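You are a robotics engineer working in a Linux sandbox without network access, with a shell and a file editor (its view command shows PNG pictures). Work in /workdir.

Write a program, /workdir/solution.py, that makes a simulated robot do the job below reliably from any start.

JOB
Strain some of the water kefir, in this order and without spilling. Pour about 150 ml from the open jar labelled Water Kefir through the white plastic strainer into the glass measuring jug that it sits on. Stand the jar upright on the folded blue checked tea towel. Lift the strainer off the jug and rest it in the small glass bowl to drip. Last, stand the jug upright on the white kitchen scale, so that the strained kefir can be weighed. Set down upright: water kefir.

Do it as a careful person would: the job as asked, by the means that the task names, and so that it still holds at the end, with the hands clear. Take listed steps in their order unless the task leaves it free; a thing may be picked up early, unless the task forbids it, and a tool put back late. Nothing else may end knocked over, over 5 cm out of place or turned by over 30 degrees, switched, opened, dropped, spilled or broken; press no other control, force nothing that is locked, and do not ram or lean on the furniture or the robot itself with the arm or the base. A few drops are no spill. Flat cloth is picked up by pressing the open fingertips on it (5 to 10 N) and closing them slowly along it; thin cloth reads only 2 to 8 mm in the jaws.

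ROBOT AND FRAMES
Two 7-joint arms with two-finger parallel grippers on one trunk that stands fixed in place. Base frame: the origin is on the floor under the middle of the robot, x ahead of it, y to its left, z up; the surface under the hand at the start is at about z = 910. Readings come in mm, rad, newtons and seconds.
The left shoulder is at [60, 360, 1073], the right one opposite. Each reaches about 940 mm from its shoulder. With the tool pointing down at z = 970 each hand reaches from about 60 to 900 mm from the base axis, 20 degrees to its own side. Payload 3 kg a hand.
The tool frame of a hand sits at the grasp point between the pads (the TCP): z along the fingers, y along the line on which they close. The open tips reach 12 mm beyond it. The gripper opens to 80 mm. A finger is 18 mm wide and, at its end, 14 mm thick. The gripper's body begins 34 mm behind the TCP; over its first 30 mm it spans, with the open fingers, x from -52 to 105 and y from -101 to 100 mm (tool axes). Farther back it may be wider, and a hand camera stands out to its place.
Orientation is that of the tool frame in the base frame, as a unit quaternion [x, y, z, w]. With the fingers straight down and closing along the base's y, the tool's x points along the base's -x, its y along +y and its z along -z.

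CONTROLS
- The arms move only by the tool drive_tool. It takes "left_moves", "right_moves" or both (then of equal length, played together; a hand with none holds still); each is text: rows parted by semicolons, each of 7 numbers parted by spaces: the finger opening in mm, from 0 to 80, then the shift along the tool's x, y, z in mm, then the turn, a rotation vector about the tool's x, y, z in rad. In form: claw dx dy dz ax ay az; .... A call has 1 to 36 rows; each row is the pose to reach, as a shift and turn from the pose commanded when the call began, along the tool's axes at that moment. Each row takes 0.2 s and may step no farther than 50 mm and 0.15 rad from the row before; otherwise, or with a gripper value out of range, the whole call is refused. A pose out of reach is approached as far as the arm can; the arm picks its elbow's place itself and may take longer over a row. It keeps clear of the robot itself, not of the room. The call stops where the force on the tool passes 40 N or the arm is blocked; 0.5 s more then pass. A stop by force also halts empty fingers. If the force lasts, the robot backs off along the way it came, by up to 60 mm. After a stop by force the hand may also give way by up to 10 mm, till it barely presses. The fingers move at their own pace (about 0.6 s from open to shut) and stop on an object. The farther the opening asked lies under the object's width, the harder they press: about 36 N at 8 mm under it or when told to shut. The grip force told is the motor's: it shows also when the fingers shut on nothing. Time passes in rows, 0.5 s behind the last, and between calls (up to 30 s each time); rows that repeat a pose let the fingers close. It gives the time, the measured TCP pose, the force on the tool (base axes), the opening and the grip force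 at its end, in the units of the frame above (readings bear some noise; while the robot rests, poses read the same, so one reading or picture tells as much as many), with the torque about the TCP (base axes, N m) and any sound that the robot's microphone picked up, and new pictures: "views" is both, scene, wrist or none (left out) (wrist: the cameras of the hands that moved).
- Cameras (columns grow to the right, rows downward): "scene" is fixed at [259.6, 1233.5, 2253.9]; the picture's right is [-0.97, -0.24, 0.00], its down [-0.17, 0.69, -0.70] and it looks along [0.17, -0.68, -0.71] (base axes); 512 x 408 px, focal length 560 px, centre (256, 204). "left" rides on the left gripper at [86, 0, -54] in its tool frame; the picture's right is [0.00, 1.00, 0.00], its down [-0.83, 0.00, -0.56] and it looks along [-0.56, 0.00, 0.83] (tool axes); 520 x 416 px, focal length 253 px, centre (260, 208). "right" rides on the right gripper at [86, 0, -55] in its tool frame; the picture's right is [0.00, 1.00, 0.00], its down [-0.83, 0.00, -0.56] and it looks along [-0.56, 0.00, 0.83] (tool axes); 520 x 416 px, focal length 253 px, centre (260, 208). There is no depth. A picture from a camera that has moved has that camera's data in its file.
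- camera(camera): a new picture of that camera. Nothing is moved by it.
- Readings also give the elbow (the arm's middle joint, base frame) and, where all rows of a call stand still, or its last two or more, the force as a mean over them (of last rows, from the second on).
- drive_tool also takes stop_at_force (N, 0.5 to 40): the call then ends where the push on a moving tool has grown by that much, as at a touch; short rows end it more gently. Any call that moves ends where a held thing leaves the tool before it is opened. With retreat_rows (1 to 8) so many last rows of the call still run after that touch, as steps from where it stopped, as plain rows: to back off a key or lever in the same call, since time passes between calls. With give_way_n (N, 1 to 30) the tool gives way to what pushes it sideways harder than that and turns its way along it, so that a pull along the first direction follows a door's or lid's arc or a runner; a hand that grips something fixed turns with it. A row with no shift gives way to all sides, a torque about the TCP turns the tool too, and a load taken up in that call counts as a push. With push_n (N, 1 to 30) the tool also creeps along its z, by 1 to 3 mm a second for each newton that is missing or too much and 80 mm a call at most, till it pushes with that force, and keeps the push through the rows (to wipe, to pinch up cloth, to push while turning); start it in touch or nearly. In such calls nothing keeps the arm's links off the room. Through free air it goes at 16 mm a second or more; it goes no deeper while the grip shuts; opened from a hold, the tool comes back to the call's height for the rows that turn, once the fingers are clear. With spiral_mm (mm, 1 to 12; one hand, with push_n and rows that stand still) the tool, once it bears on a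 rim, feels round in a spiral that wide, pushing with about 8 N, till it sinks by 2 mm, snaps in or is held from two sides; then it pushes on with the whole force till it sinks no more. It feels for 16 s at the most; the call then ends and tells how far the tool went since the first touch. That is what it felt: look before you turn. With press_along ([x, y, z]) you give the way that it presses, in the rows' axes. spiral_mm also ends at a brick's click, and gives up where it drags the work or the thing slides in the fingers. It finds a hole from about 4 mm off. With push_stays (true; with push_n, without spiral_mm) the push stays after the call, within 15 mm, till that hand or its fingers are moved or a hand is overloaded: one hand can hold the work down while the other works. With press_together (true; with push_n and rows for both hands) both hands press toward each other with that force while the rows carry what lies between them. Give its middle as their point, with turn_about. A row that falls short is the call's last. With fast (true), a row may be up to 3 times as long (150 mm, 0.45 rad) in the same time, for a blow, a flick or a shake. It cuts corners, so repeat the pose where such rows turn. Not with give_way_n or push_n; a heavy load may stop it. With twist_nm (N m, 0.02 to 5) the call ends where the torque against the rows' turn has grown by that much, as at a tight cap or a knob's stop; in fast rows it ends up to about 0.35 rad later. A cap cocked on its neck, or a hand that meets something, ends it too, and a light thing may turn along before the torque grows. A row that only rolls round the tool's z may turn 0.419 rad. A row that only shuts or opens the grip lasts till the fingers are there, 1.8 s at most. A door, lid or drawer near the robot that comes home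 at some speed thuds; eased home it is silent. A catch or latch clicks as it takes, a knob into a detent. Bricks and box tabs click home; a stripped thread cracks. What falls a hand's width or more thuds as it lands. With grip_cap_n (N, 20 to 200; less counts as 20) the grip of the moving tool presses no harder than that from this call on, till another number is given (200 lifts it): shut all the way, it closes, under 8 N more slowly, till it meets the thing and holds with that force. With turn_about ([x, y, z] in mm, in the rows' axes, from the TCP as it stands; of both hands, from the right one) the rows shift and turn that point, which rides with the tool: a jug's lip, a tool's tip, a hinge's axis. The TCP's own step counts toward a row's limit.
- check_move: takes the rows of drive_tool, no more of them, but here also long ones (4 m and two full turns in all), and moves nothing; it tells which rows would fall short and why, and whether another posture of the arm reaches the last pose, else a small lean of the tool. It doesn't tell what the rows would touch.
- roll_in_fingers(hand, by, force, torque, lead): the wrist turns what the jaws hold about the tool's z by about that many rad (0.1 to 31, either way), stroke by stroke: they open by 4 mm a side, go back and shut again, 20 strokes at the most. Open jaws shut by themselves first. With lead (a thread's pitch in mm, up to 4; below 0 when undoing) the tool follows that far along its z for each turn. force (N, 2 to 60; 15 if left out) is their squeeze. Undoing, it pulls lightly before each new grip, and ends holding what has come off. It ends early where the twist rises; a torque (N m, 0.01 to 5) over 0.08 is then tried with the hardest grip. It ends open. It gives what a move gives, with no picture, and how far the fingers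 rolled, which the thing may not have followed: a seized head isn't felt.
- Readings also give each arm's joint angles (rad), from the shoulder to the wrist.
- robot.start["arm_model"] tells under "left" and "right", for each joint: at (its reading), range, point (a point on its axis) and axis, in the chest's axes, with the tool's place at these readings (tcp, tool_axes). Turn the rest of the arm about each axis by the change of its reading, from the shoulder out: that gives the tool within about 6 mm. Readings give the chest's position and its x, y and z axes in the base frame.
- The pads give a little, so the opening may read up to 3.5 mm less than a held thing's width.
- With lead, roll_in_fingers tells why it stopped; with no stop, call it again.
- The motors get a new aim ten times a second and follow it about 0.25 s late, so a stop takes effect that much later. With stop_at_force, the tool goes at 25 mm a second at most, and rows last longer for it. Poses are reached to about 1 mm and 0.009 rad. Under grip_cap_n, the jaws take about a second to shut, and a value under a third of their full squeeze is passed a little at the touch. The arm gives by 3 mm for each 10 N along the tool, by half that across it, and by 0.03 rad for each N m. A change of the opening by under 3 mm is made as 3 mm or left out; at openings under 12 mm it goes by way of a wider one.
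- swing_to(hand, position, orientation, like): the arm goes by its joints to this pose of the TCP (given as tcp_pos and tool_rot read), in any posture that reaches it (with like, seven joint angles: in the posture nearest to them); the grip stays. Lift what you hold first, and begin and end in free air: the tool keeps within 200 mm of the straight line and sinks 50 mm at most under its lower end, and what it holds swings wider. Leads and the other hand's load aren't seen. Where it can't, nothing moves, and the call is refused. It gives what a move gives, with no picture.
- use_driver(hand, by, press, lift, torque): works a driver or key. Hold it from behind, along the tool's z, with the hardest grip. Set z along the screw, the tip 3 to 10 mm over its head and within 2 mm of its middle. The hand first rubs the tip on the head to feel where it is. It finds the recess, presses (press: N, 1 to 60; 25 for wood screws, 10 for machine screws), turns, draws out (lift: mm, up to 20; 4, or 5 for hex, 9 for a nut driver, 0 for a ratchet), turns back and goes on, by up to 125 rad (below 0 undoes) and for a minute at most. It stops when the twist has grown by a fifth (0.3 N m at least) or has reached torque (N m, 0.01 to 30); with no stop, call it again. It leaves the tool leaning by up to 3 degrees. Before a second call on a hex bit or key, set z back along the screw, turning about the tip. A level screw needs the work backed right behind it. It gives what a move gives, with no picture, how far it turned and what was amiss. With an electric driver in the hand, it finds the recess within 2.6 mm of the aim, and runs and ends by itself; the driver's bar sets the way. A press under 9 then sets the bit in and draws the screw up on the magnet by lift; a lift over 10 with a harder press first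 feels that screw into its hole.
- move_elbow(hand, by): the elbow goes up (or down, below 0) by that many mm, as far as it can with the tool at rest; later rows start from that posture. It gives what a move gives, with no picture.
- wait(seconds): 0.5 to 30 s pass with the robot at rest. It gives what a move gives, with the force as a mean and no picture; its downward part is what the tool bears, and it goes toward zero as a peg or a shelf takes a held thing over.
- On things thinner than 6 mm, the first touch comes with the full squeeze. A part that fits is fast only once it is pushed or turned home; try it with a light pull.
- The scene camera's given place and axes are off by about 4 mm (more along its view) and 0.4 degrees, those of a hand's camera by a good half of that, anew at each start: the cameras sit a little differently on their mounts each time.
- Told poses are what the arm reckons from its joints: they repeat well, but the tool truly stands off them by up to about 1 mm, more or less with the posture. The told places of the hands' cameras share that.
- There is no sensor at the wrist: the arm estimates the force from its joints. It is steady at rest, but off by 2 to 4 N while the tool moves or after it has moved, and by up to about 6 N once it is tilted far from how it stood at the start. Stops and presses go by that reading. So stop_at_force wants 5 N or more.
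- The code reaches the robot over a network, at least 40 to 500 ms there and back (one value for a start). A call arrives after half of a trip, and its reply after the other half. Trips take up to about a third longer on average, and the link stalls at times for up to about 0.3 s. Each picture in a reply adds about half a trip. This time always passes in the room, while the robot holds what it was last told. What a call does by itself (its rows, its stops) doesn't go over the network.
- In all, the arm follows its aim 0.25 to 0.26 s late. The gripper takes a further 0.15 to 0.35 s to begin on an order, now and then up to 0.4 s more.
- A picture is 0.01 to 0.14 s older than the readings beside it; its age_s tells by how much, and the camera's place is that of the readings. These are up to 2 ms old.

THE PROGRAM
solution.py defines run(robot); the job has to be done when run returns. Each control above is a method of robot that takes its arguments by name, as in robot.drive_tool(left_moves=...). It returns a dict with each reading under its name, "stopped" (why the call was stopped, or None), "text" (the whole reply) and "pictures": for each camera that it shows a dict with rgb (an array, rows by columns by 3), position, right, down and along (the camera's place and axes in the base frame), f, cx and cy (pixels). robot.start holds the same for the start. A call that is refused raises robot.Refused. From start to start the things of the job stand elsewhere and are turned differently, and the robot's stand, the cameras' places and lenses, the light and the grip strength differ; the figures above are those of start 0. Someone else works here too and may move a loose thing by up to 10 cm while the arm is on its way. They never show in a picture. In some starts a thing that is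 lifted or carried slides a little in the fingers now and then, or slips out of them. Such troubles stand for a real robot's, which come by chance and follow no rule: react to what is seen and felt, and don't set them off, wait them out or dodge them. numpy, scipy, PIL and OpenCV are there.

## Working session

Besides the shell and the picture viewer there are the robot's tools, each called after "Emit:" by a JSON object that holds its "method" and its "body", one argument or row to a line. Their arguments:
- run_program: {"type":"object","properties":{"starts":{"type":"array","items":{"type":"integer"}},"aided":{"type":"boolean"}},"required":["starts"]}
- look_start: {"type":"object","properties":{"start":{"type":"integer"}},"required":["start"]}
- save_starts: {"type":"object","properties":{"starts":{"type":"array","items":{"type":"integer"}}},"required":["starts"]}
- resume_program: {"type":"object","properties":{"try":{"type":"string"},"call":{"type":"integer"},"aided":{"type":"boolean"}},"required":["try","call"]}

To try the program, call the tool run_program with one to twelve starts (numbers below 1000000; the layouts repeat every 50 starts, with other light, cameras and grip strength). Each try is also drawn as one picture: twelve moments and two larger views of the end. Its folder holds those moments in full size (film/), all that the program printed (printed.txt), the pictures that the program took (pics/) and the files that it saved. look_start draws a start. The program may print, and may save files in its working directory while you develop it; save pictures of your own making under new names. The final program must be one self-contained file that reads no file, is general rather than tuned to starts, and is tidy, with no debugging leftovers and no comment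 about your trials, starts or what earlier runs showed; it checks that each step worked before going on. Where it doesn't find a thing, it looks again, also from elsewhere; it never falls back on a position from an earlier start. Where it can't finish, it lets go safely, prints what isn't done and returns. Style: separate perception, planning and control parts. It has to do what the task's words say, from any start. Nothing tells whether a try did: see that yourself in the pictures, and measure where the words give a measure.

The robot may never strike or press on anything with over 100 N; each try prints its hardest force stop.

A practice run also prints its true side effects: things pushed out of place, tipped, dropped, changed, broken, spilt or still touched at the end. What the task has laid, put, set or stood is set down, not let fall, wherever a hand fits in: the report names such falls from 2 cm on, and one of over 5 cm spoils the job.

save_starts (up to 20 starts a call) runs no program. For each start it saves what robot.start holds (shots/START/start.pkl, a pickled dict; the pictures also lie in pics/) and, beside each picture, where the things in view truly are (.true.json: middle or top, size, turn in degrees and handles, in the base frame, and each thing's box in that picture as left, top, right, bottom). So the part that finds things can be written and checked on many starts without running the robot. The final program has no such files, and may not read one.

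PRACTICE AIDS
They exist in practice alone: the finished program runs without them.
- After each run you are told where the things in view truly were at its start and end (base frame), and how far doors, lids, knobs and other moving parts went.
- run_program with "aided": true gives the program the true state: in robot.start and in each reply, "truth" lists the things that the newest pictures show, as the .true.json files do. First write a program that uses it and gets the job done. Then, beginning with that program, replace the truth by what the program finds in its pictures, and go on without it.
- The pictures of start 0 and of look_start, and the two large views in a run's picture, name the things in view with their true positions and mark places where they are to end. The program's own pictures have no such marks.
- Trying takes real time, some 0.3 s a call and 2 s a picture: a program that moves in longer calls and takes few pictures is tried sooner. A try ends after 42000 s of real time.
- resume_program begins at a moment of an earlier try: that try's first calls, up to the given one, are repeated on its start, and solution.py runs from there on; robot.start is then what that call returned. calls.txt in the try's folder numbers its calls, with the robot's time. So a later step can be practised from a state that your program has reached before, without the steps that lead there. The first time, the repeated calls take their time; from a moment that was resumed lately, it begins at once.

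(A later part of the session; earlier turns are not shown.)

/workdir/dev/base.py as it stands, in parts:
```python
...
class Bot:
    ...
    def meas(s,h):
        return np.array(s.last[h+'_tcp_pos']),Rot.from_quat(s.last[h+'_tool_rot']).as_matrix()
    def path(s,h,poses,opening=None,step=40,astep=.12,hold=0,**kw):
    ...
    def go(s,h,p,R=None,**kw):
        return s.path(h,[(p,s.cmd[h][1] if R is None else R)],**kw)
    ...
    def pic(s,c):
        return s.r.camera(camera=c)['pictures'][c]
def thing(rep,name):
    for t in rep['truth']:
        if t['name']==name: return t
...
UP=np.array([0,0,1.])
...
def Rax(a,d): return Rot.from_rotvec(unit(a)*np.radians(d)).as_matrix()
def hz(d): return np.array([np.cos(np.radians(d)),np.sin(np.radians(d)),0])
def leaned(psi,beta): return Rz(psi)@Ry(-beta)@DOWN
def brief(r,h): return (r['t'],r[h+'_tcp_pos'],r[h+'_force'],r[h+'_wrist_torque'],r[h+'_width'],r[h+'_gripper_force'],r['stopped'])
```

View /tmp/m.png

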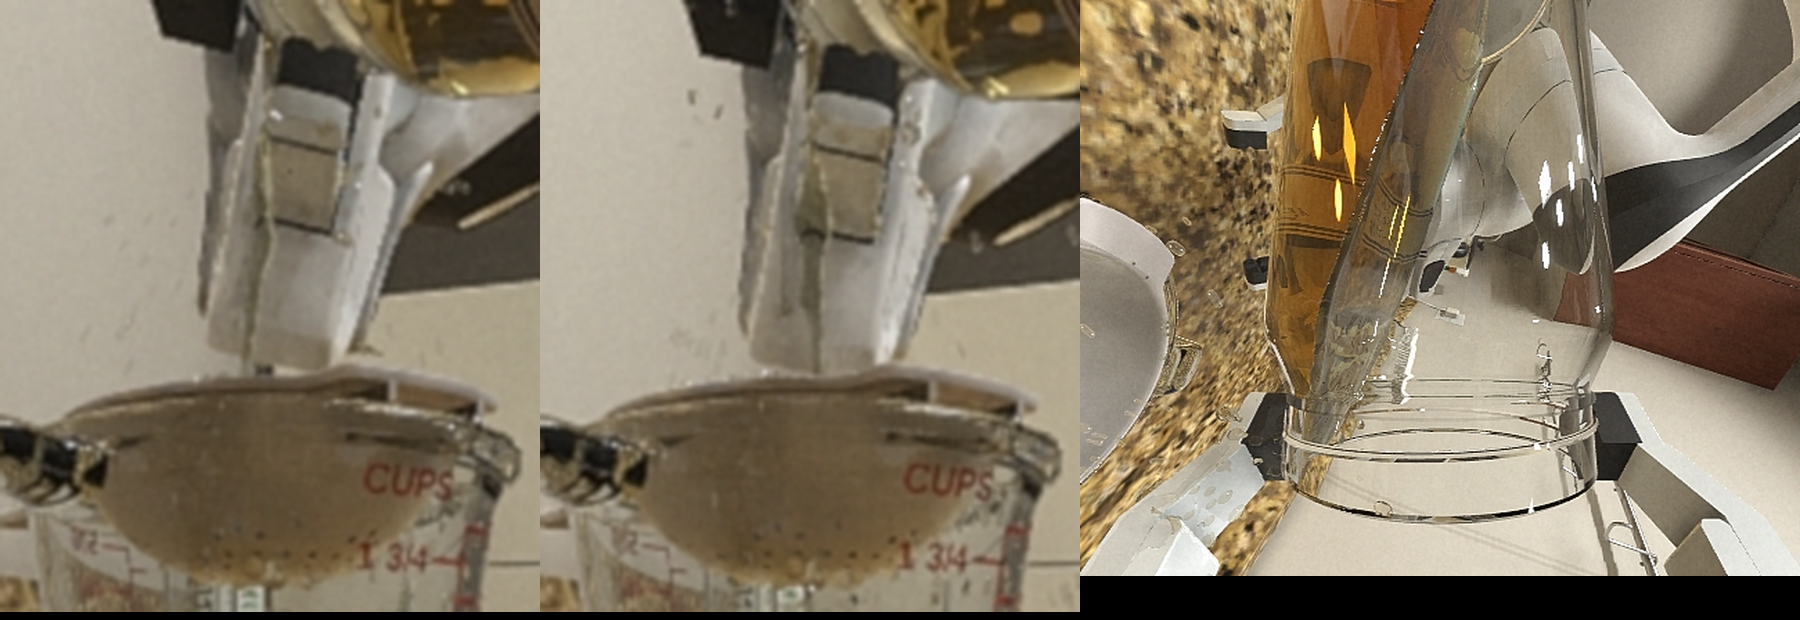

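```bash
cd /workdir; cat > dev/e4.py <<'E'
def run(robot):
    b=Bot(robot); H='right'
    def jar(r):
        t=thing(r,'water kefir jar')
        if not t: return None
        p,R=b.meas(H); return (np.round(R.T@(np.array(t['centre'])-p),1).tolist(),t['tilt'],r['right_width'],r['right_gripper_force'],r['right_wrist_torque'])
    J=np.array(thing(robot.start,'water kefir jar')['centre'])
    b.go('left',[400,480,1300])
    for beta,off,z in [(45,1,1073.5),(25,0,1073),(0,0,1071)]:
        psi=30; R=leaned(psi,beta); G=np.array([J[0],J[1],z])-hz(psi)*off
        b.go(H,G-hz(psi)*30+UP*70,R)
        r=b.go(H,G-hz(psi)*25,R,step=15,hold=1)
        r=b.go(H,G,step=3); print(beta,brief(r,H))
        r=b.go(H,G,opening=0,hold=5)
        r=b.go(H,G+UP*40,step=6,views='wrist'); print(jar(r))
        for phi in (20,30,40,55,90):
            u=hz(psi-90+phi); w=np.cross(UP,u)
            r=b.path(H,[(G+UP*(40+a/2),Rax(w,a)@R) for a in np.linspace(0,55,20)[1:]],views='wrist'); j=jar(r)
            robot.wait(seconds=5); r=robot.camera(camera=H); print(phi,j,jar(r)[:2])
            r=b.path(H,[(G+UP*(40+a/2),Rax(w,a)@R) for a in np.linspace(55,0,20)[1:]],views='wrist'); print('   back',jar(r))
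            if jar(r)[1]>4: break
        r=b.go(H,G,step=3,stop_at_force=12); r=b.go(H,b.cmd[H][0],opening=80,hold=5)
        r=b.go(H,G-hz(psi)*25,step=4);r=b.go(H,G-hz(psi)*30+UP*70,views='wrist')
        J=np.array(thing(r,'water kefir jar')['centre'])
E
cat dev/base.py dev/e4.py > solution.py
```

```text
(no output)
```

Emit:
{"method": "run_program", "body": {
  "starts": [15],
  "aided": true
}}

```text
start 15: the program crashed; ended at 24 s after 9 calls; force stops 0; side effects: kefir jar tipped; kefir jar is still touched; picture: runs/007_start15/film.png
truly, at the start (base frame, mm): water kefir jar middle [507.0, 41.0, 994.0], turned -25.0 degrees; glass measuring jug middle [708.0, 14.0, 958.0], turned 60.0 degrees; folded tea towel middle [335.0, -365.0, 918.0], turned -77.0 degrees; white plastic strainer middle [741.0, -35.0, 996.0], turned -40.0 degrees; small glass bowl middle [699.0, 448.0, 939.0], turned 92.0 degrees; kitchen scale pan top [370.0, 278.0, 928.0], turned 0.0 degrees; cotton string middle [692.0, -175.0, 911.0]; kitchen scale tare button middle [425.0, 174.0, 929.0], slid to -0.0 (shut 0.0, open 2.0); kitchen scale middle [370.0, 260.0, 919.0], turned 0.0 degrees; muslin jar cover middle [630.0, -340.0, 910.0], its own corners [[535.0, -278.0, 910.0], [568.0, -435.0, 910.0], [725.0, -402.0, 910.0], [692.0, -245.0, 910.0]], 100% lying open; white jar lid middle [890.0, 360.0, 1073.0], turned -82.0 degrees
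truly, at the end (base frame, mm): water kefir jar middle [469.0, 91.0, 1089.0], turned -22.0 degrees; glass measuring jug middle [708.0, 14.0, 958.0], turned 60.0 degrees; folded tea towel middle [335.0, -365.0, 918.0], turned -77.0 degrees; white plastic strainer middle [741.0, -35.0, 996.0], turned -40.0 degrees; small glass bowl middle [699.0, 448.0, 939.0], turned 92.0 degrees; kitchen scale pan top [370.0, 278.0, 928.0], turned 0.0 degrees; kitchen scale tare button middle [425.0, 174.0, 929.0], slid to -0.0 (shut 0.0, open 2.0); kitchen scale middle [370.0, 260.0, 919.0], turned 0.0 degrees; cotton string middle [692.0, -175.0, 911.0]; dial middle [560.0, 640.0, 958.0], turned to 0.0 degrees (shut 0.0, open 355.0); kitchen timer middle [560.0, 640.0, 927.0], turned -80.0 degrees
truly, parts that move: kitchen scale tare button slides from 0 (shut) to 2 (open) mm: -0 at the start, -0 to -0 on the way, -0 at the end; dial turns from 0 (shut) to 355 (open) degrees: 0 at the start, 0 to 0 on the way, 0 at the end
45 (8.8, [506.6, 40.9, 1073.6], [-1.0, -0.2, -0.5], [-0.1, -0.26, -0.09], 80.2, 0.0, None)
([56.3, -0.7, 57.3], 0, 77.9, 23.5, [0.34, -0.41, 0.18])
Traceback (most recent call last):
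  File "solution.py", line 101, in run
    robot.wait(seconds=5); r=robot.camera(camera=H); print(phi,j,jar(r)[:2])
                                                                 ~~~^^^
  File "solution.py", line 88, in jar
    p,R=b.meas(H); return (np.round(R.T@(np.array(t['centre'])-p),1).tolist(),t['tilt'],r['right_width'],r['right_gripper_force'],r['right_wrist_torque'])
                                                                                        ~^^^^^^^^^^^^^^^
KeyError: 'right_width'
```

```bash
cd /workdir; sed -i "s/r\['right_width'\],r\['right_gripper_force'\],r\['right_wrist_torque'\]/b.last['right_width'],b.last['right_gripper_force']/" dev/e4.py; cat dev/base.py dev/e4.py > solution.py
```

```text
(no output)
```

Emit:
{"method": "run_program", "body": {
  "starts": [15],
  "aided": true
}}

```text
start 15: the program ran to its end; ended at 200 s after 64 calls; force stops 0; side effects: kefir jar tipped; spilled 403 ml or g; kefir jar was dropped, not set down; something was spilt; picture: runs/008_start15/film.png
truly, at the start (base frame, mm): water kefir jar middle [507.0, 41.0, 994.0], turned -25.0 degrees; glass measuring jug middle [708.0, 14.0, 958.0], turned 60.0 degrees; folded tea towel middle [335.0, -365.0, 918.0], turned -77.0 degrees; white plastic strainer middle [741.0, -35.0, 996.0], turned -40.0 degrees; small glass bowl middle [699.0, 448.0, 939.0], turned 92.0 degrees; kitchen scale pan top [370.0, 278.0, 928.0], turned 0.0 degrees; cotton string middle [692.0, -175.0, 911.0]; kitchen scale tare button middle [425.0, 174.0, 929.0], slid to -0.0 (shut 0.0, open 2.0); kitchen scale middle [370.0, 260.0, 919.0], turned 0.0 degrees; muslin jar cover middle [630.0, -340.0, 910.0], its own corners [[535.0, -278.0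, 910.0], [568.0, -435.0, 910.0], [725.0, -402.0, 910.0], [692.0, -245.0, 910.0]], 100% lying open; white jar lid middle [890.0, 360.0, 1073.0], turned -82.0 degrees
truly, at the end (base frame, mm): water kefir jar middle [593.0, 221.0, 957.0], turned -85.0 degrees; glass measuring jug middle [708.0, 14.0, 958.0], turned 60.0 degrees; folded tea towel middle [335.0, -365.0, 918.0], turned -77.0 degrees; white plastic strainer middle [741.0, -35.0, 996.0], turned -40.0 degrees; small glass bowl middle [699.0, 448.0, 939.0], turned 92.0 degrees; kitchen scale pan top [369.0, 277.0, 928.0], turned 1.0 degrees; kitchen scale tare button middle [426.0, 174.0, 929.0], slid to -0.0 (shut 0.0, open 2.0); kitchen scale middle [369.0, 259.0, 919.0], turned 1.0 degrees; dial middle [560.0, 640.0, 958.0], turned to 0.0 degrees (shut 0.0, open 355.0); cotton string middle [692.0, -175.0, 911.0]; kitchen timer middle [560.0, 640.0, 927.0], turned -80.0 degrees
truly, parts that move: kitchen scale tare button slides from 0 (shut) to 2 (open) mm: -0 at the start, -0 to -0 on the way, -0 at the end; dial turns from 0 (shut) to 355 (open) degrees: 0 at the start, 0 to 0 on the way, 0 at the end
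45 (8.7, [506.1, 40.6, 1073.2], [-1.0, -0.2, -0.1], [-0.15, -0.25, 0.08], 80.2, 0.1, None)
([55.4, -0.2, 57.2], 0, 77.9, 23.6)
20 ([49.2, -0.4, 64.5], 52, 77.5, 22.5) ([50.2, -0.2, 64.4], 52)
   back ([49.6, -0.4, 64.7], 7, 77.5, 22.3)
STOP right 32.9 stopped in row 14 (right hand): the force on the tool changed by as much as was asked; the commanded pose now lies on the row's line, as far along as the tool got []
25 (44.0, [525.3, 50.2, 1072.8], [-0.7, 0.7, -0.8], [-0.22, -0.12, 0.0], 80.2, 0.1, None)
([34.7, -0.3, 72.1], 0, 77.5, 22.9)
20 ([23.1, -2.6, 78.3], 50, 77.9, 23.5) ([20.6, -2.5, 79.9], 49)
   back ([34.7, -0.6, 77.2], 2, 77.5, 22.6)
30 ([-6.5, -6.3, 88.3], 40, 77.9, 24.0) ([-22.5, -46.1, 159.7], 0)
STOP right 75.4 stopped in row 1 (right hand): the held thing left the tool; the commanded pose is now the measured one []
   back ([-22.0, -45.4, 158.9], 0, 0.0, 18.6)
40 ([-42.4, -29.3, 159.9], 0, 0.0, 18.3) ([-42.4, -29.3, 159.9], 0)
   back ([37.0, 80.3, 113.8], 0, 0.0, 18.2)
55 ([-66.0, 3.8, 154.4], 0, 0.0, 18.9) ([-66.0, 3.8, 154.4], 0)
   back ([36.4, 80.0, 114.6], 0, 0.0, 18.6)
90 ([-86.6, 80.6, 119.4], 0, 0.0, 18.8) ([-86.6, 80.6, 119.4], 0)
   back ([36.6, 80.8, 113.6], 0, 0.0, 18.7)
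0 (138.9, [487.6, 122.8, 1071.4], [-3.2, 2.3, 1.1], [-0.11, -0.07, 0.16], 79.8, 1.3, None)
([-0.3, -0.4, 77.5], 0, 78.7, 23.9)
20 ([-22.2, -0.2, 76.2], 50, 78.7, 24.2) ([-22.2, -0.2, 76.2], 50)
   back ([-2.6, -0.3, 81.5], 1, 78.3, 23.3)
30 ([-36.0, -0.8, 75.9], 45, 78.3, 23.7) ([-36.1, -1.7, 74.8], 44)
   back ([-0.4, -2.3, 87.6], 1, 77.5, 21.7)
STOP right 179.1 stopped in row 19 (right hand): the held thing left the tool; the commanded pose is now the measured one []
40 ([-191.2, -56.4, 42.1], 70, 61.2, 0.0) ([-218.2, -61.6, 51.9], 90)
   back ([-140.2, 33.7, 154.4], 90, 0.0, 18.0)
```

```bash
cd /workdir; cat > dev/e5.py <<'E'
def run(robot):
    b=Bot(robot); H='right'; known={}
    def upd(r):
        for t in r.get('truth',[]):
            if 'centre' not in t: continue
            o=known.get(t['name'])
            if o and t['name'] not in (held[0],'white jar lid') and np.linalg.norm(np.subtract(o['centre'],t['centre']))>6: print('MOVED',b.last['t'],t['name'],o['centre'],t['centre'])
            known[t['name']]=t
    held=['']
    def rel(r,n):
        upd(r); t=known[n]; p,R=b.meas(H)
        return '%.0fs %s %d|'%(b.last['t'],np.round(R.T@(np.array(t['centre'])-p)).astype(int).tolist(),t['tilt'])
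    def carry(n,G,R,up,d):
        held[0]=n; s=n[-8:]+' '
        r=b.go(H,G,opening=0,hold=5,views='wrist'); s+='w%.1f f%.0f '%(r['right_width'],r['right_gripper_force'])+rel(r,n)
        for p in [G+UP*15,G+UP*up,G+UP*up+d,G+UP*up,G+UP*up+d,G+UP*up]:
            r=b.go(H,p,step=12,hold=3,views='wrist'); s+=rel(r,n)
            if r['right_width']<1: print(s,'LOST'); return False
        b.go(H,G+UP*8,step=12); r=b.go(H,G,step=3); r=b.go(H,b.cmd[H][0],opening=min(80,r['right_width']+25),hold=5,views='wrist'); s+=rel(r,n)
        print(s); held[0]=''; return True
    upd(robot.start); n='water kefir jar'
    b.go('left',[400,480,1300])
    for k in range(3):
        J=np.array(known[n]['centre']); psi=np.degrees(np.arctan2(J[1]+360,J[0]-60)); beta=45 if np.hypot(J[1]+360,J[0]-60)>560 else 20
        R=leaned(psi,beta); G=np.array([J[0],J[1],1073.5])-hz(psi)*1
        upd(b.go(H,G-hz(psi)*30+UP*70,R,views='both'))
        if np.linalg.norm(J-known[n]['centre'])<3: break
    b.go(H,G-hz(psi)*25,R,step=15,hold=1); b.go(H,G,step=3)
    if not carry(n,G,R,130,np.array([0,-150,0])): return
    b.go(H,G-hz(psi)*25,step=4); b.go(H,G-hz(psi)*30+UP*150)
    n='white plastic strainer'
    for k in range(3):
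        t=known[n]; G=np.array(t['centre'])+35*hz(t['yaw']); G[2]=1013; R=leaned(t['yaw'],20)
        upd(b.go(H,G+UP*130,R,opening=45,views='both'))
        if t['centre']==known[n]['centre']: break
    b.go(H,G+UP*20); b.go(H,G,step=5)
    if not carry(n,G,R,100,np.array([-60,-60,0])): return
    b.go(H,G+UP*100,step=15)
    n='glass measuring jug'
    for k in range(3):
        t=known[n]; G=np.array(t['centre'])+72*hz(t['yaw']); G[2]=995; R=leaned(t['yaw'],15)
        upd(b.go(H,G+UP*110,R,opening=50,views='both'))
        if t['centre']==known[n]['centre']: break
    b.go(H,G+UP*30); b.go(H,G,step=5)
    carry(n,G,R,40,np.array([-30,0,0]))
    upd(b.go(H,G+UP*150,views='both'))
E
cat dev/base.py dev/e5.py > solution.py
```

```text
(no output)
```

Emit:
{"method": "run_program", "body": {
  "starts": [4,5,6,8,9,16],
  "aided": true
}}

```text
start 4: the program ran to its end; ended at 108 s after 44 calls; force stops 0; side effects: none; picture: runs/009_start4/film.png
truly, at the start (base frame, mm): water kefir jar middle [396.0, 27.0, 994.0], turned 76.0 degrees; glass measuring jug middle [708.0, -36.0, 958.0], turned 60.0 degrees; folded tea towel middle [330.0, -243.0, 918.0], turned 156.0 degrees; white plastic strainer middle [741.0, -85.0, 996.0], turned -40.0 degrees; small glass bowl middle [601.0, 336.0, 939.0], turned -132.0 degrees; kitchen scale pan top [370.0, 228.0, 928.0], turned 0.0 degrees; cotton string middle [692.0, -224.0, 911.0]; white jar lid middle [890.0, 310.0, 1073.0], turned -82.0 degrees; kitchen scale middle [370.0, 210.0, 919.0], turned 0.0 degrees; kitchen scale tare button middle [425.0, 124.0, 929.0], slid to -0.0 (shut 0.0, open 2.0); muslin jar cover middle [630.0, -390.0, 910.0], its own corners [[535.0, -328.0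, 910.0], [568.0, -485.0, 910.0], [725.0, -452.0, 910.0], [692.0, -295.0, 910.0]], 100% lying open; dial middle [560.0, 590.0, 958.0], turned to 0.0 degrees (shut 0.0, open 355.0); kettle lid middle [771.0, 655.0, 1125.0], turned to -0.0 degrees (shut 0.0, open 82.0)
truly, at the end (base frame, mm): water kefir jar middle [396.0, 27.0, 994.0], turned 77.0 degrees; glass measuring jug middle [707.0, -35.0, 958.0], turned 59.0 degrees; folded tea towel middle [330.0, -243.0, 918.0], turned 156.0 degrees; white plastic strainer middle [731.0, -93.0, 996.0], turned -45.0 degrees; small glass bowl middle [601.0, 336.0, 939.0], turned -132.0 degrees; kitchen scale pan top [370.0, 228.0, 928.0], turned 0.0 degrees; white jar lid middle [890.0, 310.0, 1073.0], turned -82.0 degrees; cotton string middle [692.0, -224.0, 911.0]; sugar water jar middle [890.0, 310.0, 994.0], turned -82.0 degrees; dial middle [560.0, 590.0, 958.0], turned to 0.0 degrees (shut 0.0, open 355.0); kitchen scale tare button middle [425.0, 124.0, 929.0], slid to -0.0 (shut 0.0, open 2.0); kitchen timer middle [560.0, 590.0, 927.0], turned -80.0 degrees; kettle lid middle [771.0, 655.0, 1125.0], turned to -0.0 degrees (shut 0.0, open 82.0)
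truly, parts that move: kitchen scale tare button slides from 0 (shut) to 2 (open) mm: -0 at the start, -0 to -0 on the way, -0 at the end; dial turns from 0 (shut) to 355 (open) degrees: 0 at the start, 0 to 0 on the way, 0 at the end; kettle lid turns from 0 (shut) to 82 (open) degrees: -0 at the start, -0 to -0 on the way, -0 at the end
efir jar w78.7 f25 11s [27, 0, 75] 0|13s [27, 0, 74] 0|17s [26, 0, 75] 0|21s [26, 0, 75] 0|25s [27, 0, 74] 0|29s [26, 0, 75] 0|33s [26, 0, 75] 0|40s [27, 0, 75] 0|
strainer w20.2 f26 52s [39, 0, 4] 0|54s [39, 0, 5] 0|57s [39, 0, 5] 0|60s [39, 0, 4] 0|64s [39, 0, 5] 0|66s [39, 0, 4] 0|70s [39, 0, 5] 0|76s [39, 0, 4] 0|
MOVED 93.9 white plastic strainer [737.0, -86.0, 998.0] [708.0, -86.0, 998.0]
MOVED 96.0 white plastic strainer [708.0, -86.0, 998.0] [736.0, -86.0, 998.0]
MOVED 98.1 white plastic strainer [736.0, -86.0, 998.0] [708.0, -86.0, 998.0]
MOVED 100.2 white plastic strainer [708.0, -86.0, 998.0] [735.0, -86.0, 997.0]
MOVED 106.2 white plastic strainer [735.0, -86.0, 997.0] [731.0, -93.0, 996.0]
ring jug w23.7 f26 88s [79, 0, 18] 0|90s [76, 0, 25] 7|92s [65, 0, 42] 22|94s [66, 0, 44] 22|96s [66, 0, 43] 22|98s [64, 0, 43] 22|100s [66, 1, 43] 22|106s [79, 1, 18] 0|

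start 5: the program ran to its end; ended at 112 s after 44 calls; force stops 0; side effects: none; picture: runs/009_start5/film.png
truly, at the start (base frame, mm): water kefir jar middle [328.0, -34.0, 994.0], turned 39.0 degrees; glass measuring jug middle [658.0, -36.0, 958.0], turned 60.0 degrees; folded tea towel middle [367.0, -238.0, 918.0], turned 22.0 degrees; white plastic strainer middle [691.0, -85.0, 996.0], turned -40.0 degrees; small glass bowl middle [663.0, 389.0, 939.0], turned 32.0 degrees; kitchen scale pan top [320.0, 228.0, 928.0], turned 0.0 degrees; kitchen scale middle [320.0, 210.0, 919.0], turned 0.0 degrees; kitchen scale tare button middle [375.0, 124.0, 929.0], slid to -0.0 (shut 0.0, open 2.0); cotton string middle [642.0, -224.0, 911.0]; dial middle [510.0, 590.0, 958.0], turned to 0.0 degrees (shut 0.0, open 355.0); white jar lid middle [840.0, 310.0, 1073.0], turned -82.0 degrees; kitchen timer middle [510.0, 590.0, 927.0], turned -80.0 degrees
truly, at the end (base frame, mm): water kefir jar middle [327.0, -34.0, 994.0], turned 39.0 degrees; glass measuring jug middle [658.0, -35.0, 958.0], turned 61.0 degrees; folded tea towel middle [367.0, -238.0, 918.0], turned 22.0 degrees; white plastic strainer middle [683.0, -93.0, 996.0], turned -43.0 degrees; small glass bowl middle [663.0, 389.0, 939.0], turned 32.0 degrees; white jar lid middle [840.0, 310.0, 1073.0], turned -82.0 degrees; cotton string middle [642.0, -224.0, 911.0]; sugar water jar middle [840.0, 310.0, 994.0], turned -82.0 degrees; dial middle [510.0, 590.0, 958.0], turned to 0.0 degrees (shut 0.0, open 355.0); kitchen scale tare button middle [375.0, 124.0, 929.0], slid to -0.0 (shut 0.0, open 2.0); kitchen timer middle [510.0, 590.0, 927.0], turned -80.0 degrees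; kettle lid middle [721.0, 655.0, 1125.0], turned to -0.0 degrees (shut 0.0, open 82.0); kettle switch middle [623.0, 603.0, 948.0], turned to 0.0 degrees (shut 0.0, open 14.0)
truly, parts that move: kitchen scale tare button slides from 0 (shut) to 2 (open) mm: -0 at the start, -0 to -0 on the way, -0 at the end; dial turns from 0 (shut) to 355 (open) degrees: 0 at the start, 0 to 0 on the way, 0 at the end; kettle lid turns from 0 (shut) to 82 (open) degrees: -0 at the start, -0 to -0 on the way, -0 at the end; kettle switch turns from 0 (shut) to 14 (open) degrees: 0 at the start, 0 to 0 on the way, 0 at the end
efir jar w77.4 f43 12s [27, 0, 76] 0|14s [27, 0, 76] 0|17s [27, 0, 76] 0|21s [27, 0, 76] 0|26s [27, 0, 76] 0|30s [27, 0, 76] 0|34s [26, 0, 76] 0|40s [27, 0, 75] 0|
strainer w19.8 f43 54s [39, 0, 4] 0|56s [39, 0, 4] 0|59s [39, 0, 5] 0|63s [38, 0, 4] 0|66s [39, 0, 4] 0|69s [38, 0, 4] 0|72s [39, 0, 4] 0|78s [38, 0, 4] 0|
MOVED 95.0 white plastic strainer [692.0, -84.0, 999.0] [686.0, -87.0, 998.0]
MOVED 97.1 white plastic strainer [686.0, -87.0, 998.0] [655.0, -88.0, 998.0]
MOVED 99.3 white plastic strainer [655.0, -88.0, 998.0] [686.0, -88.0, 998.0]
MOVED 101.5 white plastic strainer [686.0, -88.0, 998.0] [656.0, -88.0, 998.0]
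MOVED 103.7 white plastic strainer [656.0, -88.0, 998.0] [686.0, -87.0, 998.0]
MOVED 110.0 white plastic strainer [686.0, -87.0, 998.0] [683.0, -93.0, 996.0]
ring jug w23.8 f43 91s [79, 0, 17] 0|93s [77, 1, 25] 7|95s [67, 1, 42] 22|97s [66, 0, 42] 21|99s [66, 1, 43] 22|102s [66, 1, 43] 22|104s [66, 1, 43] 22|110s [79, 1, 19] 0|

start 6: the program ran to its end; ended at 104 s after 44 calls; force stops 0; side effects: none; picture: runs/009_start6/film.png
truly, at the start (base frame, mm): water kefir jar middle [436.0, 45.0, 994.0], turned 103.0 degrees; glass measuring jug middle [658.0, 14.0, 958.0], turned 60.0 degrees; folded tea towel middle [279.0, -199.0, 918.0], turned 78.0 degrees; white plastic strainer middle [691.0, -35.0, 996.0], turned -40.0 degrees; small glass bowl middle [556.0, 342.0, 939.0], turned -106.0 degrees; kitchen scale pan top [320.0, 278.0, 928.0], turned 0.0 degrees; cotton string middle [642.0, -175.0, 911.0]; muslin jar cover middle [580.0, -340.0, 910.0], its own corners [[485.0, -278.0, 910.0], [518.0, -435.0, 910.0], [675.0, -402.0, 910.0], [642.0, -245.0, 910.0]], 100% lying open; kitchen scale middle [320.0, 260.0, 919.0], turned 0.0 degrees; kitchen scale tare button middle [375.0, 174.0, 929.0], slid to -0.0 (shut 0.0, open 2.0)
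truly, at the end (base frame, mm): water kefir jar middle [436.0, 46.0, 994.0], turned 104.0 degrees; glass measuring jug middle [658.0, 15.0, 958.0], turned 60.0 degrees; folded tea towel middle [279.0, -199.0, 918.0], turned 78.0 degrees; white plastic strainer middle [681.0, -43.0, 996.0], turned -45.0 degrees; small glass bowl middle [556.0, 342.0, 939.0], turned -106.0 degrees; kitchen scale pan top [320.0, 278.0, 928.0], turned 0.0 degrees; white jar lid middle [840.0, 360.0, 1073.0], turned -82.0 degrees; cotton string middle [642.0, -175.0, 911.0]; sugar water jar middle [840.0, 360.0, 994.0], turned -82.0 degrees; dial middle [510.0, 640.0, 958.0], turned to 0.0 degrees (shut 0.0, open 355.0); kitchen scale tare button middle [375.0, 174.0, 929.0], slid to -0.0 (shut 0.0, open 2.0); kitchen timer middle [510.0, 640.0, 927.0], turned -80.0 degrees; kettle lid middle [721.0, 704.0, 1125.0], turned to -0.0 degrees (shut 0.0, open 82.0); kitchen scale middle [320.0, 260.0, 919.0], turned 0.0 degrees
truly, parts that move: kitchen scale tare button slides from 0 (shut) to 2 (open) mm: -0 at the start, -0 to -0 on the way, -0 at the end; dial turns from 0 (shut) to 355 (open) degrees: 0 at the start, 0 to 0 on the way, 0 at the end; kettle lid turns from 0 (shut) to 82 (open) degrees: -0 at the start, -0 to -0 on the way, -0 at the end
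efir jar w77.6 f31 11s [25, 0, 76] 0|12s [26, 0, 76] 0|16s [26, 0, 76] 0|20s [26, 0, 76] 0|24s [26, 0, 76] 0|28s [25, 0, 76] 0|32s [25, 0, 76] 0|38s [26, 0, 75] 0|
strainer w20.3 f31 50s [39, 0, 4] 0|52s [39, 0, 5] 0|55s [39, 0, 5] 0|58s [39, 0, 5] 0|61s [39, 0, 5] 0|64s [39, 0, 5] 0|67s [39, 0, 5] 0|73s [39, 0, 4] 0|
MOVED 88.3 white plastic strainer [692.0, -33.0, 999.0] [686.0, -37.0, 998.0]
MOVED 90.3 white plastic strainer [686.0, -37.0, 998.0] [657.0, -36.0, 998.0]
MOVED 92.2 white plastic strainer [657.0, -36.0, 998.0] [685.0, -36.0, 997.0]
MOVED 94.2 white plastic strainer [685.0, -36.0, 997.0] [657.0, -36.0, 998.0]
MOVED 96.2 white plastic strainer [657.0, -36.0, 998.0] [685.0, -37.0, 997.0]
MOVED 102.0 white plastic strainer [685.0, -37.0, 997.0] [681.0, -43.0, 996.0]
ring jug w23.8 f31 84s [79, -1, 18] 0|86s [75, 0, 26] 7|88s [66, 0, 42] 22|90s [66, 0, 43] 22|92s [65, 1, 43] 22|94s [64, 0, 43] 22|96s [65, 2, 43] 22|102s [78, 0, 19] 0|

start 8: the program ran to its end; ended at 102 s after 44 calls; force stops 0; side effects: none; picture: runs/009_start8/film.png
truly, at the start (base frame, mm): water kefir jar middle [360.0, -33.0, 994.0], turned -162.0 degrees; glass measuring jug middle [658.0, -36.0, 958.0], turned 60.0 degrees; folded tea towel middle [268.0, -223.0, 918.0], turned -98.0 degrees; white plastic strainer middle [691.0, -85.0, 996.0], turned -40.0 degrees; small glass bowl middle [542.0, 363.0, 939.0], turned -83.0 degrees; kitchen scale pan top [320.0, 228.0, 928.0], turned 0.0 degrees; cotton string middle [642.0, -224.0, 911.0]; kitchen scale middle [320.0, 210.0, 919.0], turned 0.0 degrees; kitchen scale tare button middle [375.0, 124.0, 929.0], slid to -0.0 (shut 0.0, open 2.0); dial middle [510.0, 590.0, 958.0], turned to 0.0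 degrees (shut 0.0, open 355.0); muslin jar cover middle [580.0, -390.0, 910.0], its own corners [[485.0, -328.0, 910.0], [518.0, -485.0, 910.0], [675.0, -452.0, 910.0], [642.0, -295.0, 910.0]], 100% lying open
truly, at the end (base frame, mm): water kefir jar middle [360.0, -33.0, 994.0], turned -162.0 degrees; glass measuring jug middle [657.0, -36.0, 958.0], turned 60.0 degrees; folded tea towel middle [268.0, -223.0, 918.0], turned -98.0 degrees; white plastic strainer middle [682.0, -94.0, 996.0], turned -44.0 degrees; small glass bowl middle [542.0, 363.0, 939.0], turned -83.0 degrees; kitchen scale pan top [320.0, 228.0, 928.0], turned 0.0 degrees; white jar lid middle [840.0, 310.0, 1073.0], turned -82.0 degrees; cotton string middle [642.0, -224.0, 911.0]; sugar water jar middle [840.0, 310.0, 994.0], turned -82.0 degrees; dial middle [510.0, 590.0, 958.0], turned to 0.0 degrees (shut 0.0, open 355.0); kitchen scale tare button middle [375.0, 124.0, 929.0], slid to -0.0 (shut 0.0, open 2.0); kitchen timer middle [510.0, 590.0, 927.0], turned -80.0 degrees; kettle lid middle [721.0, 655.0, 1125.0], turned to -0.0 degrees (shut 0.0, open 82.0); kettle switch middle [623.0, 603.0, 948.0], turned to 0.0 degrees (shut 0.0, open 14.0)
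truly, parts that move: kitchen scale tare button slides from 0 (shut) to 2 (open) mm: -0 at the start, -0 to -0 on the way, -0 at the end; dial turns from 0 (shut) to 355 (open) degrees: 0 at the start, 0 to 0 on the way, 0 at the end; kettle lid turns from 0 (shut) to 82 (open) degrees: -0 at the start, -0 to -0 on the way, -0 at the end; kettle switch turns from 0 (shut) to 14 (open) degrees: 0 at the start, 0 to 0 on the way, 0 at the end
efir jar w78.1 f40 11s [26, 0, 75] 0|13s [26, 0, 76] 0|16s [26, 0, 75] 0|20s [26, 0, 76] 0|24s [25, 1, 75] 0|28s [26, 0, 75] 0|32s [26, 1, 76] 0|38s [26, 0, 75] 0|
strainer w20.0 f40 50s [39, 0, 4] 0|52s [39, 0, 5] 0|55s [39, 0, 4] 0|58s [39, 0, 5] 0|61s [39, 0, 4] 0|64s [39, 0, 5] 0|67s [39, 0, 5] 0|72s [39, 0, 4] 0|
MOVED 87.3 white plastic strainer [692.0, -84.0, 1000.0] [686.0, -87.0, 998.0]
MOVED 89.2 white plastic strainer [686.0, -87.0, 998.0] [656.0, -88.0, 998.0]
MOVED 91.2 white plastic strainer [656.0, -88.0, 998.0] [685.0, -88.0, 998.0]
MOVED 93.1 white plastic strainer [685.0, -88.0, 998.0] [655.0, -88.0, 998.0]
MOVED 95.0 white plastic strainer [655.0, -88.0, 998.0] [685.0, -88.0, 998.0]
MOVED 99.8 white plastic strainer [685.0, -88.0, 998.0] [682.0, -94.0, 996.0]
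ring jug w23.8 f40 84s [79, 0, 17] 0|85s [75, 0, 26] 7|87s [66, 0, 43] 22|89s [66, -1, 43] 22|91s [65, -1, 43] 22|93s [65, -1, 43] 22|95s [65, 0, 43] 22|100s [79, 0, 17] 0|

start 9: the program ran to its end; ended at 99 s after 44 calls; force stops 0; side effects: none; picture: runs/009_start9/film.png
truly, at the start (base frame, mm): water kefir jar middle [329.0, -130.0, 994.0], turned 132.0 degrees; glass measuring jug middle [708.0, -36.0, 958.0], turned 60.0 degrees; folded tea towel middle [352.0, -383.0, 918.0], turned -66.0 degrees; white plastic strainer middle [741.0, -85.0, 996.0], turned -40.0 degrees; small glass bowl middle [699.0, 393.0, 939.0], turned 20.0 degrees; kitchen scale pan top [370.0, 228.0, 928.0], turned 0.0 degrees; white jar lid middle [890.0, 310.0, 1073.0], turned -82.0 degrees; kettle lid middle [771.0, 654.0, 1125.0], turned to -0.0 degrees (shut 0.0, open 82.0); dial middle [560.0, 590.0, 958.0], turned to 0.0 degrees (shut 0.0, open 355.0); sugar water jar middle [890.0, 310.0, 994.0], turned -82.0 degrees; kettle switch middle [674.0, 602.0, 948.0], turned to 0.0 degrees (shut 0.0, open 14.0); kitchen timer middle [560.0, 590.0, 927.0], turned -80.0 degrees; kitchen scale middle [370.0, 210.0, 919.0], turned 0.0 degrees; kitchen scale tare button middle [425.0, 124.0, 929.0], slid to -0.0 (shut 0.0, open 2.0); sugar bowl lid middle [900.0, 440.0, 986.0], turned -90.0 degrees; kettle middle [770.0, 626.0, 1024.0], turned -90.0 degrees
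truly, at the end (base frame, mm): water kefir jar middle [329.0, -130.0, 994.0], turned 132.0 degrees; glass measuring jug middle [707.0, -35.0, 958.0], turned 60.0 degrees; folded tea towel middle [352.0, -383.0, 918.0], turned -66.0 degrees; white plastic strainer middle [734.0, -91.0, 996.0], turned -41.0 degrees; small glass bowl middle [699.0, 393.0, 939.0], turned 20.0 degrees; kitchen scale pan top [370.0, 228.0, 928.0], turned 0.0 degrees; white jar lid middle [890.0, 310.0, 1073.0], turned -82.0 degrees; cotton string middle [692.0, -225.0, 911.0]; sugar water jar middle [890.0, 310.0, 994.0], turned -82.0 degrees; dial middle [560.0, 590.0, 958.0], turned to 0.0 degrees (shut 0.0, open 355.0); kitchen timer middle [560.0, 590.0, 927.0], turned -80.0 degrees; kettle lid middle [771.0, 654.0, 1125.0], turned to -0.0 degrees (shut 0.0, open 82.0)
truly, parts that move: kettle lid turns from 0 (shut) to 82 (open) degrees: -0 at the start, -0 to -0 on the way, -0 at the end; dial turns from 0 (shut) to 355 (open) degrees: 0 at the start, 0 to 0 on the way, 0 at the end; kettle switch turns from 0 (shut) to 14 (open) degrees: 0 at the start, 0 to 0 on the way, 0 at the end; kitchen scale tare button slides from 0 (shut) to 2 (open) mm: -0 at the start, -0 to -0 on the way, -0 at the end
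efir jar w78.9 f24 10s [26, 0, 75] 0|12s [26, 0, 76] 0|15s [25, 0, 76] 0|19s [25, -1, 76] 0|23s [25, 0, 76] 0|27s [25, 0, 76] 0|31s [25, 0, 76] 0|36s [26, 0, 76] 0|
strainer w20.1 f24 49s [38, 0, 4] 0|51s [39, 0, 4] 0|54s [39, 0, 4] 0|56s [38, 0, 4] 0|59s [38, 0, 5] 0|62s [38, 0, 4] 0|65s [38, 0, 4] 0|71s [38, 0, 4] 0|
MOVED 86.8 white plastic strainer [739.0, -86.0, 999.0] [712.0, -86.0, 1000.0]
MOVED 88.7 white plastic strainer [712.0, -86.0, 1000.0] [738.0, -86.0, 998.0]
MOVED 90.5 white plastic strainer [738.0, -86.0, 998.0] [713.0, -86.0, 1000.0]
MOVED 92.3 white plastic strainer [713.0, -86.0, 1000.0] [738.0, -86.0, 998.0]
MOVED 97.8 white plastic strainer [738.0, -86.0, 998.0] [734.0, -91.0, 996.0]
ring jug w23.8 f23 82s [79, -1, 17] 0|83s [75, 0, 25] 7|85s [67, -1, 42] 22|87s [65, -3, 43] 23|89s [66, 0, 43] 22|90s [65, -3, 43] 23|92s [66, 0, 43] 22|98s [80, 1, 18] 0|

start 16: the program ran to its end; ended at 100 s after 44 calls; force stops 0; side effects: none; picture: runs/009_start16/film.png
truly, at the start (base frame, mm): water kefir jar middle [450.0, -109.0, 994.0], turned 86.0 degrees; glass measuring jug middle [658.0, 14.0, 958.0], turned 60.0 degrees; folded tea towel middle [287.0, -298.0, 918.0], turned 114.0 degrees; white plastic strainer middle [691.0, -35.0, 996.0], turned -40.0 degrees; small glass bowl middle [521.0, 338.0, 939.0], turned -36.0 degrees; kitchen scale pan top [320.0, 278.0, 928.0], turned 0.0 degrees; cotton string middle [642.0, -174.0, 911.0]; white jar lid middle [840.0, 360.0, 1073.0], turned -82.0 degrees; muslin jar cover middle [580.0, -340.0, 910.0], its own corners [[485.0, -278.0, 910.0], [518.0, -435.0, 910.0], [675.0, -402.0, 910.0], [642.0, -245.0, 910.0]], 100% lying open; kettle lid middle [721.0, 705.0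, 1125.0], turned to -0.0 degrees (shut 0.0, open 82.0); dial middle [510.0, 640.0, 958.0], turned to 0.0 degrees (shut 0.0, open 355.0); kitchen scale middle [320.0, 260.0, 919.0], turned 0.0 degrees; kitchen scale tare button middle [375.0, 174.0, 929.0], slid to -0.0 (shut 0.0, open 2.0)
truly, at the end (base frame, mm): water kefir jar middle [450.0, -109.0, 994.0], turned 86.0 degrees; glass measuring jug middle [657.0, 14.0, 958.0], turned 59.0 degrees; folded tea towel middle [287.0, -298.0, 918.0], turned 114.0 degrees; white plastic strainer middle [680.0, -44.0, 996.0], turned -44.0 degrees; small glass bowl middle [521.0, 338.0, 939.0], turned -36.0 degrees; kitchen scale pan top [320.0, 278.0, 928.0], turned 0.0 degrees; white jar lid middle [840.0, 360.0, 1073.0], turned -82.0 degrees; sugar water jar middle [840.0, 360.0, 994.0], turned -82.0 degrees; dial middle [510.0, 640.0, 958.0], turned to 0.0 degrees (shut 0.0, open 355.0); kitchen scale tare button middle [375.0, 174.0, 929.0], slid to -0.0 (shut 0.0, open 2.0); kitchen timer middle [510.0, 640.0, 927.0], turned -80.0 degrees; kettle lid middle [721.0, 705.0, 1125.0], turned to -0.0 degrees (shut 0.0, open 82.0); kitchen scale middle [320.0, 260.0, 919.0], turned 0.0 degrees
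truly, parts that move: kettle lid turns from 0 (shut) to 82 (open) degrees: -0 at the start, -0 to -0 on the way, -0 at the end; dial turns from 0 (shut) to 355 (open) degrees: 0 at the start, 0 to 0 on the way, 0 at the end; kitchen scale tare button slides from 0 (shut) to 2 (open) mm: -0 at the start, -0 to -0 on the way, -0 at the end
efir jar w78.0 f24 10s [26, 0, 75] 0|12s [26, 0, 76] 0|15s [26, 0, 75] 0|19s [26, 0, 76] 0|23s [27, 0, 76] 0|27s [26, 0, 76] 0|31s [26, 0, 76] 0|37s [26, 0, 75] 0|
strainer w20.3 f24 48s [39, 0, 4] 0|50s [39, 0, 5] 0|53s [39, 0, 5] 0|56s [39, 0, 5] 0|59s [39, 0, 5] 0|62s [39, 0, 5] 0|65s [39, 0, 5] 0|70s [39, 0, 4] 0|
MOVED 87.2 white plastic strainer [688.0, -36.0, 998.0] [661.0, -37.0, 999.0]
MOVED 89.2 white plastic strainer [661.0, -37.0, 999.0] [686.0, -37.0, 998.0]
MOVED 91.1 white plastic strainer [686.0, -37.0, 998.0] [661.0, -37.0, 999.0]
MOVED 93.0 white plastic strainer [661.0, -37.0, 999.0] [684.0, -37.0, 997.0]
MOVED 97.8 white plastic strainer [684.0, -37.0, 997.0] [680.0, -44.0, 996.0]
ring jug w23.9 f24 82s [79, 0, 17] 0|83s [75, 0, 25] 7|85s [66, -1, 42] 22|87s [64, -2, 43] 23|89s [66, 0, 42] 22|91s [65, -2, 43] 22|93s [67, 2, 41] 21|98s [80, 0, 18] 0|
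```

```bash
cd /workdir; cat > dev/e6.py <<'E'
def run(robot):
    b=Bot(robot); H='right'
    def jar(r):
        t=thing(r,'water kefir jar')
        if not t: return None
        p,R=b.meas(H); return (np.round(R.T@(np.array(t['centre'])-p),1).tolist(),t['tilt'])
    J=np.array(thing(robot.start,'water kefir jar')['centre']); t=thing(robot.start,'white plastic strainer')
    S=np.array(t['centre'])-50*hz(t['yaw']); S[2]=1013
    b.go('left',[400,420,1300])
    beta=45; psi=np.degrees(np.arctan2(J[1]+360,J[0]-60)); R=leaned(psi,beta); G=np.array([J[0],J[1],1073.5])-hz(psi)*1
    b.go(H,G-hz(psi)*40+UP*70,R)
    b.go(H,G-hz(psi)*25,R,step=15,hold=1); b.go(H,G,step=3)
    r=b.go(H,G,opening=0,hold=5); print(brief(r,H))
    b.go(H,G+UP*30,step=6); b.go(H,G+UP*90,step=15)
    au=-25; u=hz(au); lf=hz(au+90); psi=au+45; kap=np.radians(48)
    Cl=47*(np.cos(kap)*u+np.sin(kap)*lf)-133.5*UP; Ll=38*u+4.5*UP
    C=S-8*u+50*UP-Rax(lf,72)@(Ll-Cl)
    def pose(th):
        T=Rax(lf,th); return C+T@(-Cl-hz(psi)*1),T@leaned(psi,beta)
    r=b.go(H,*pose(0),step=20,astep=.06)
    RL=leaned(au-65,75); P=C-RL@np.array([-9,0,12.]); back=-RL[:,2]
    b.go('left',P+back*80+UP*100,RL,opening=0); b.go('left',P+back*20); r=b.go('left',P,step=4,views='both',hold=1); print(r['left_joint angles'],r['left_force'],jar(r))
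    th0=0
    for th in [20,40,55,62,64,66,68,70,72,74,76,77]:
        r=b.path(H,[pose(a) for a in np.linspace(th0,th,max(2,int((th-th0)/2)+1))[1:]]); th0=th
        p=robot.camera(camera='left')
        r=robot.wait(seconds=2); print(th,r['right_force'],r['left_force'],r['right_width'],jar(p))
        if th in (40,72): robot.camera(camera='right'); robot.camera(camera='scene')
        if r['right_width']<60: return
    print(r['right_joint angles'])
    r=b.path(H,[pose(a) for a in np.linspace(th0,0,30)[1:]],views='both'); print(brief(r,H),jar(r))
    robot.wait(seconds=3); b.pic('left')
    r=b.go('left',P+back*60,views='both'); print(jar(r))
E
cat dev/base.py dev/e6.py > solution.py
```

```text
(no output)
```

Emit:
{"method": "run_program", "body": {
  "starts": [0],
  "aided": true
}}

```text
start 0: the program ran to its end; ended at 82 s after 55 calls; force stops 0; side effects: spilled 6 ml or g; kefir jar is still touched; something was spilt; picture: runs/010_start0/film.png
truly, at the start (base frame, mm): water kefir jar middle [536.0, 91.0, 994.0], turned 87.0 degrees; glass measuring jug middle [708.0, 14.0, 958.0], turned 60.0 degrees; folded tea towel middle [376.0, -338.0, 918.0], turned 136.0 degrees; white plastic strainer middle [741.0, -35.0, 996.0], turned -40.0 degrees; small glass bowl middle [727.0, 345.0, 939.0], turned 108.0 degrees; kitchen scale pan top [370.0, 278.0, 928.0], turned 0.0 degrees; cotton string middle [692.0, -175.0, 911.0]; kitchen scale tare button middle [425.0, 174.0, 929.0], slid to -0.0 (shut 0.0, open 2.0); kitchen scale middle [370.0, 260.0, 919.0], turned 0.0 degrees; muslin jar cover middle [630.0, -340.0, 910.0], its own corners [[535.0, -278.0, 910.0], [568.0, -435.0, 910.0], [725.0, -402.0, 910.0],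 [692.0, -245.0, 910.0]], 100% lying open; white jar lid middle [890.0, 360.0, 1073.0], turned -82.0 degrees
truly, at the end (base frame, mm): water kefir jar middle [541.0, 68.0, 1079.0], turned 66.0 degrees; glass measuring jug middle [708.0, 14.0, 958.0], turned 60.0 degrees; folded tea towel middle [376.0, -338.0, 918.0], turned 136.0 degrees; white plastic strainer middle [741.0, -35.0, 996.0], turned -40.0 degrees; small glass bowl middle [727.0, 345.0, 939.0], turned 108.0 degrees; kitchen scale pan top [370.0, 278.0, 928.0], turned 0.0 degrees; kitchen scale middle [370.0, 260.0, 919.0], turned 0.0 degrees; white jar lid middle [890.0, 360.0, 1073.0], turned -82.0 degrees; sugar water jar middle [890.0, 360.0, 994.0], turned -82.0 degrees; cotton string middle [692.0, -175.0, 911.0]
truly, parts that move: kitchen scale tare button slides from 0 (shut) to 2 (open) mm: -0 at the start, -0 to -0 on the way, -0 at the end; dial turns from 0 (shut) to 355 (open) degrees: 0 at the start, 0 to 0 on the way, 0 at the end
(10.6, [535.2, 90.1, 1074.6], [-0.6, -3.8, 4.9], [0.26, 0.31, 0.06], 79.0, 35.6, None)
[1.084, 0.405, -1.019, 2.169, 1.698, 1.557, -2.361] [1.4, 4.5, -1.7] ([58.4, -1.2, 55.4], 4)
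20 [-3.3, -2.0, -8.3] [2.9, -1.9, -1.1] 79.0 ([60.6, -0.5, 54.3], 23)
40 [-3.9, -1.3, -8.1] [3.8, -1.4, -1.1] 79.0 ([59.1, -0.4, 54.9], 42)
55 [-5.2, -2.8, -6.7] [4.6, -0.1, -2.8] 79.0 ([58.6, -0.8, 56.4], 56)
62 [-5.2, -2.7, -6.0] [4.6, 0.2, -1.6] 79.0 ([57.7, -1.0, 56.7], 62)
64 [-4.9, -3.2, -6.1] [3.3, 0.1, -1.8] 79.0 ([57.7, -1.1, 56.8], 64)
66 [-4.3, -2.6, -6.8] [5.2, 0.4, -2.4] 79.0 ([58.1, -0.3, 56.2], 66)
68 [-5.3, -2.8, -7.0] [5.9, -0.3, -2.2] 79.0 ([57.7, -1.3, 56.8], 68)
70 [-6.4, -3.0, -6.0] [5.6, 0.7, -2.0] 79.0 ([57.2, -1.1, 57.3], 70)
72 [-7.1, -4.3, -6.1] [5.8, 1.4, -2.0] 79.0 ([57.9, -0.6, 56.7], 71)
74 [-6.2, -3.3, -5.4] [5.4, -0.4, -1.5] 79.0 ([57.7, -1.0, 57.1], 73)
76 [-4.8, -3.6, -6.6] [4.4, -1.1, -1.0] 79.0 ([57.9, -0.6, 57.3], 75)
77 [-4.9, -4.2, -5.0] [4.1, -0.2, -1.3] 79.0 ([56.7, -0.3, 56.9], 76)
[0.136, 0.621, 0.272, 1.288, 0.707, 1.374, 0.18]
(77.3, [545.3, 70.1, 1159.5], [0.6, -1.0, -7.2], [0.0, -0.04, 0.05], 79.0, 36.1, None) ([60.6, -1.0, 53.2], 5)
([60.9, -0.9, 53.7], 5)
```

```bash
cd /workdir; python3 - <<'E'
import glob
from PIL import Image, ImageDraw
D='runs/010_start0/pics/'
fs=sorted(glob.glob(D+'*_left.png'))[1:]
print(len(fs))
fs=[fs[0]]+fs[5:]
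M=Image.new('RGB',(4*440,4*352))
fs=fs[:11]+[sorted(glob.glob(D+'*right.png'))[-2]]+sorted(glob.glob(D+'*scene.png'))[-3:-1]
for k,f in enumerate(fs):
    im=Image.open(f)
    if 'scene' not in f: im=im.rotate(180)
    im=im.resize((440,352),Image.LANCZOS); ImageDraw.Draw(im).text((3,3),f[-12:],fill=(255,0,255)); M.paste(im,(440*(k%4),352*(k//4)))
M.save('/tmp/m.png')
E
```

```text
15
```

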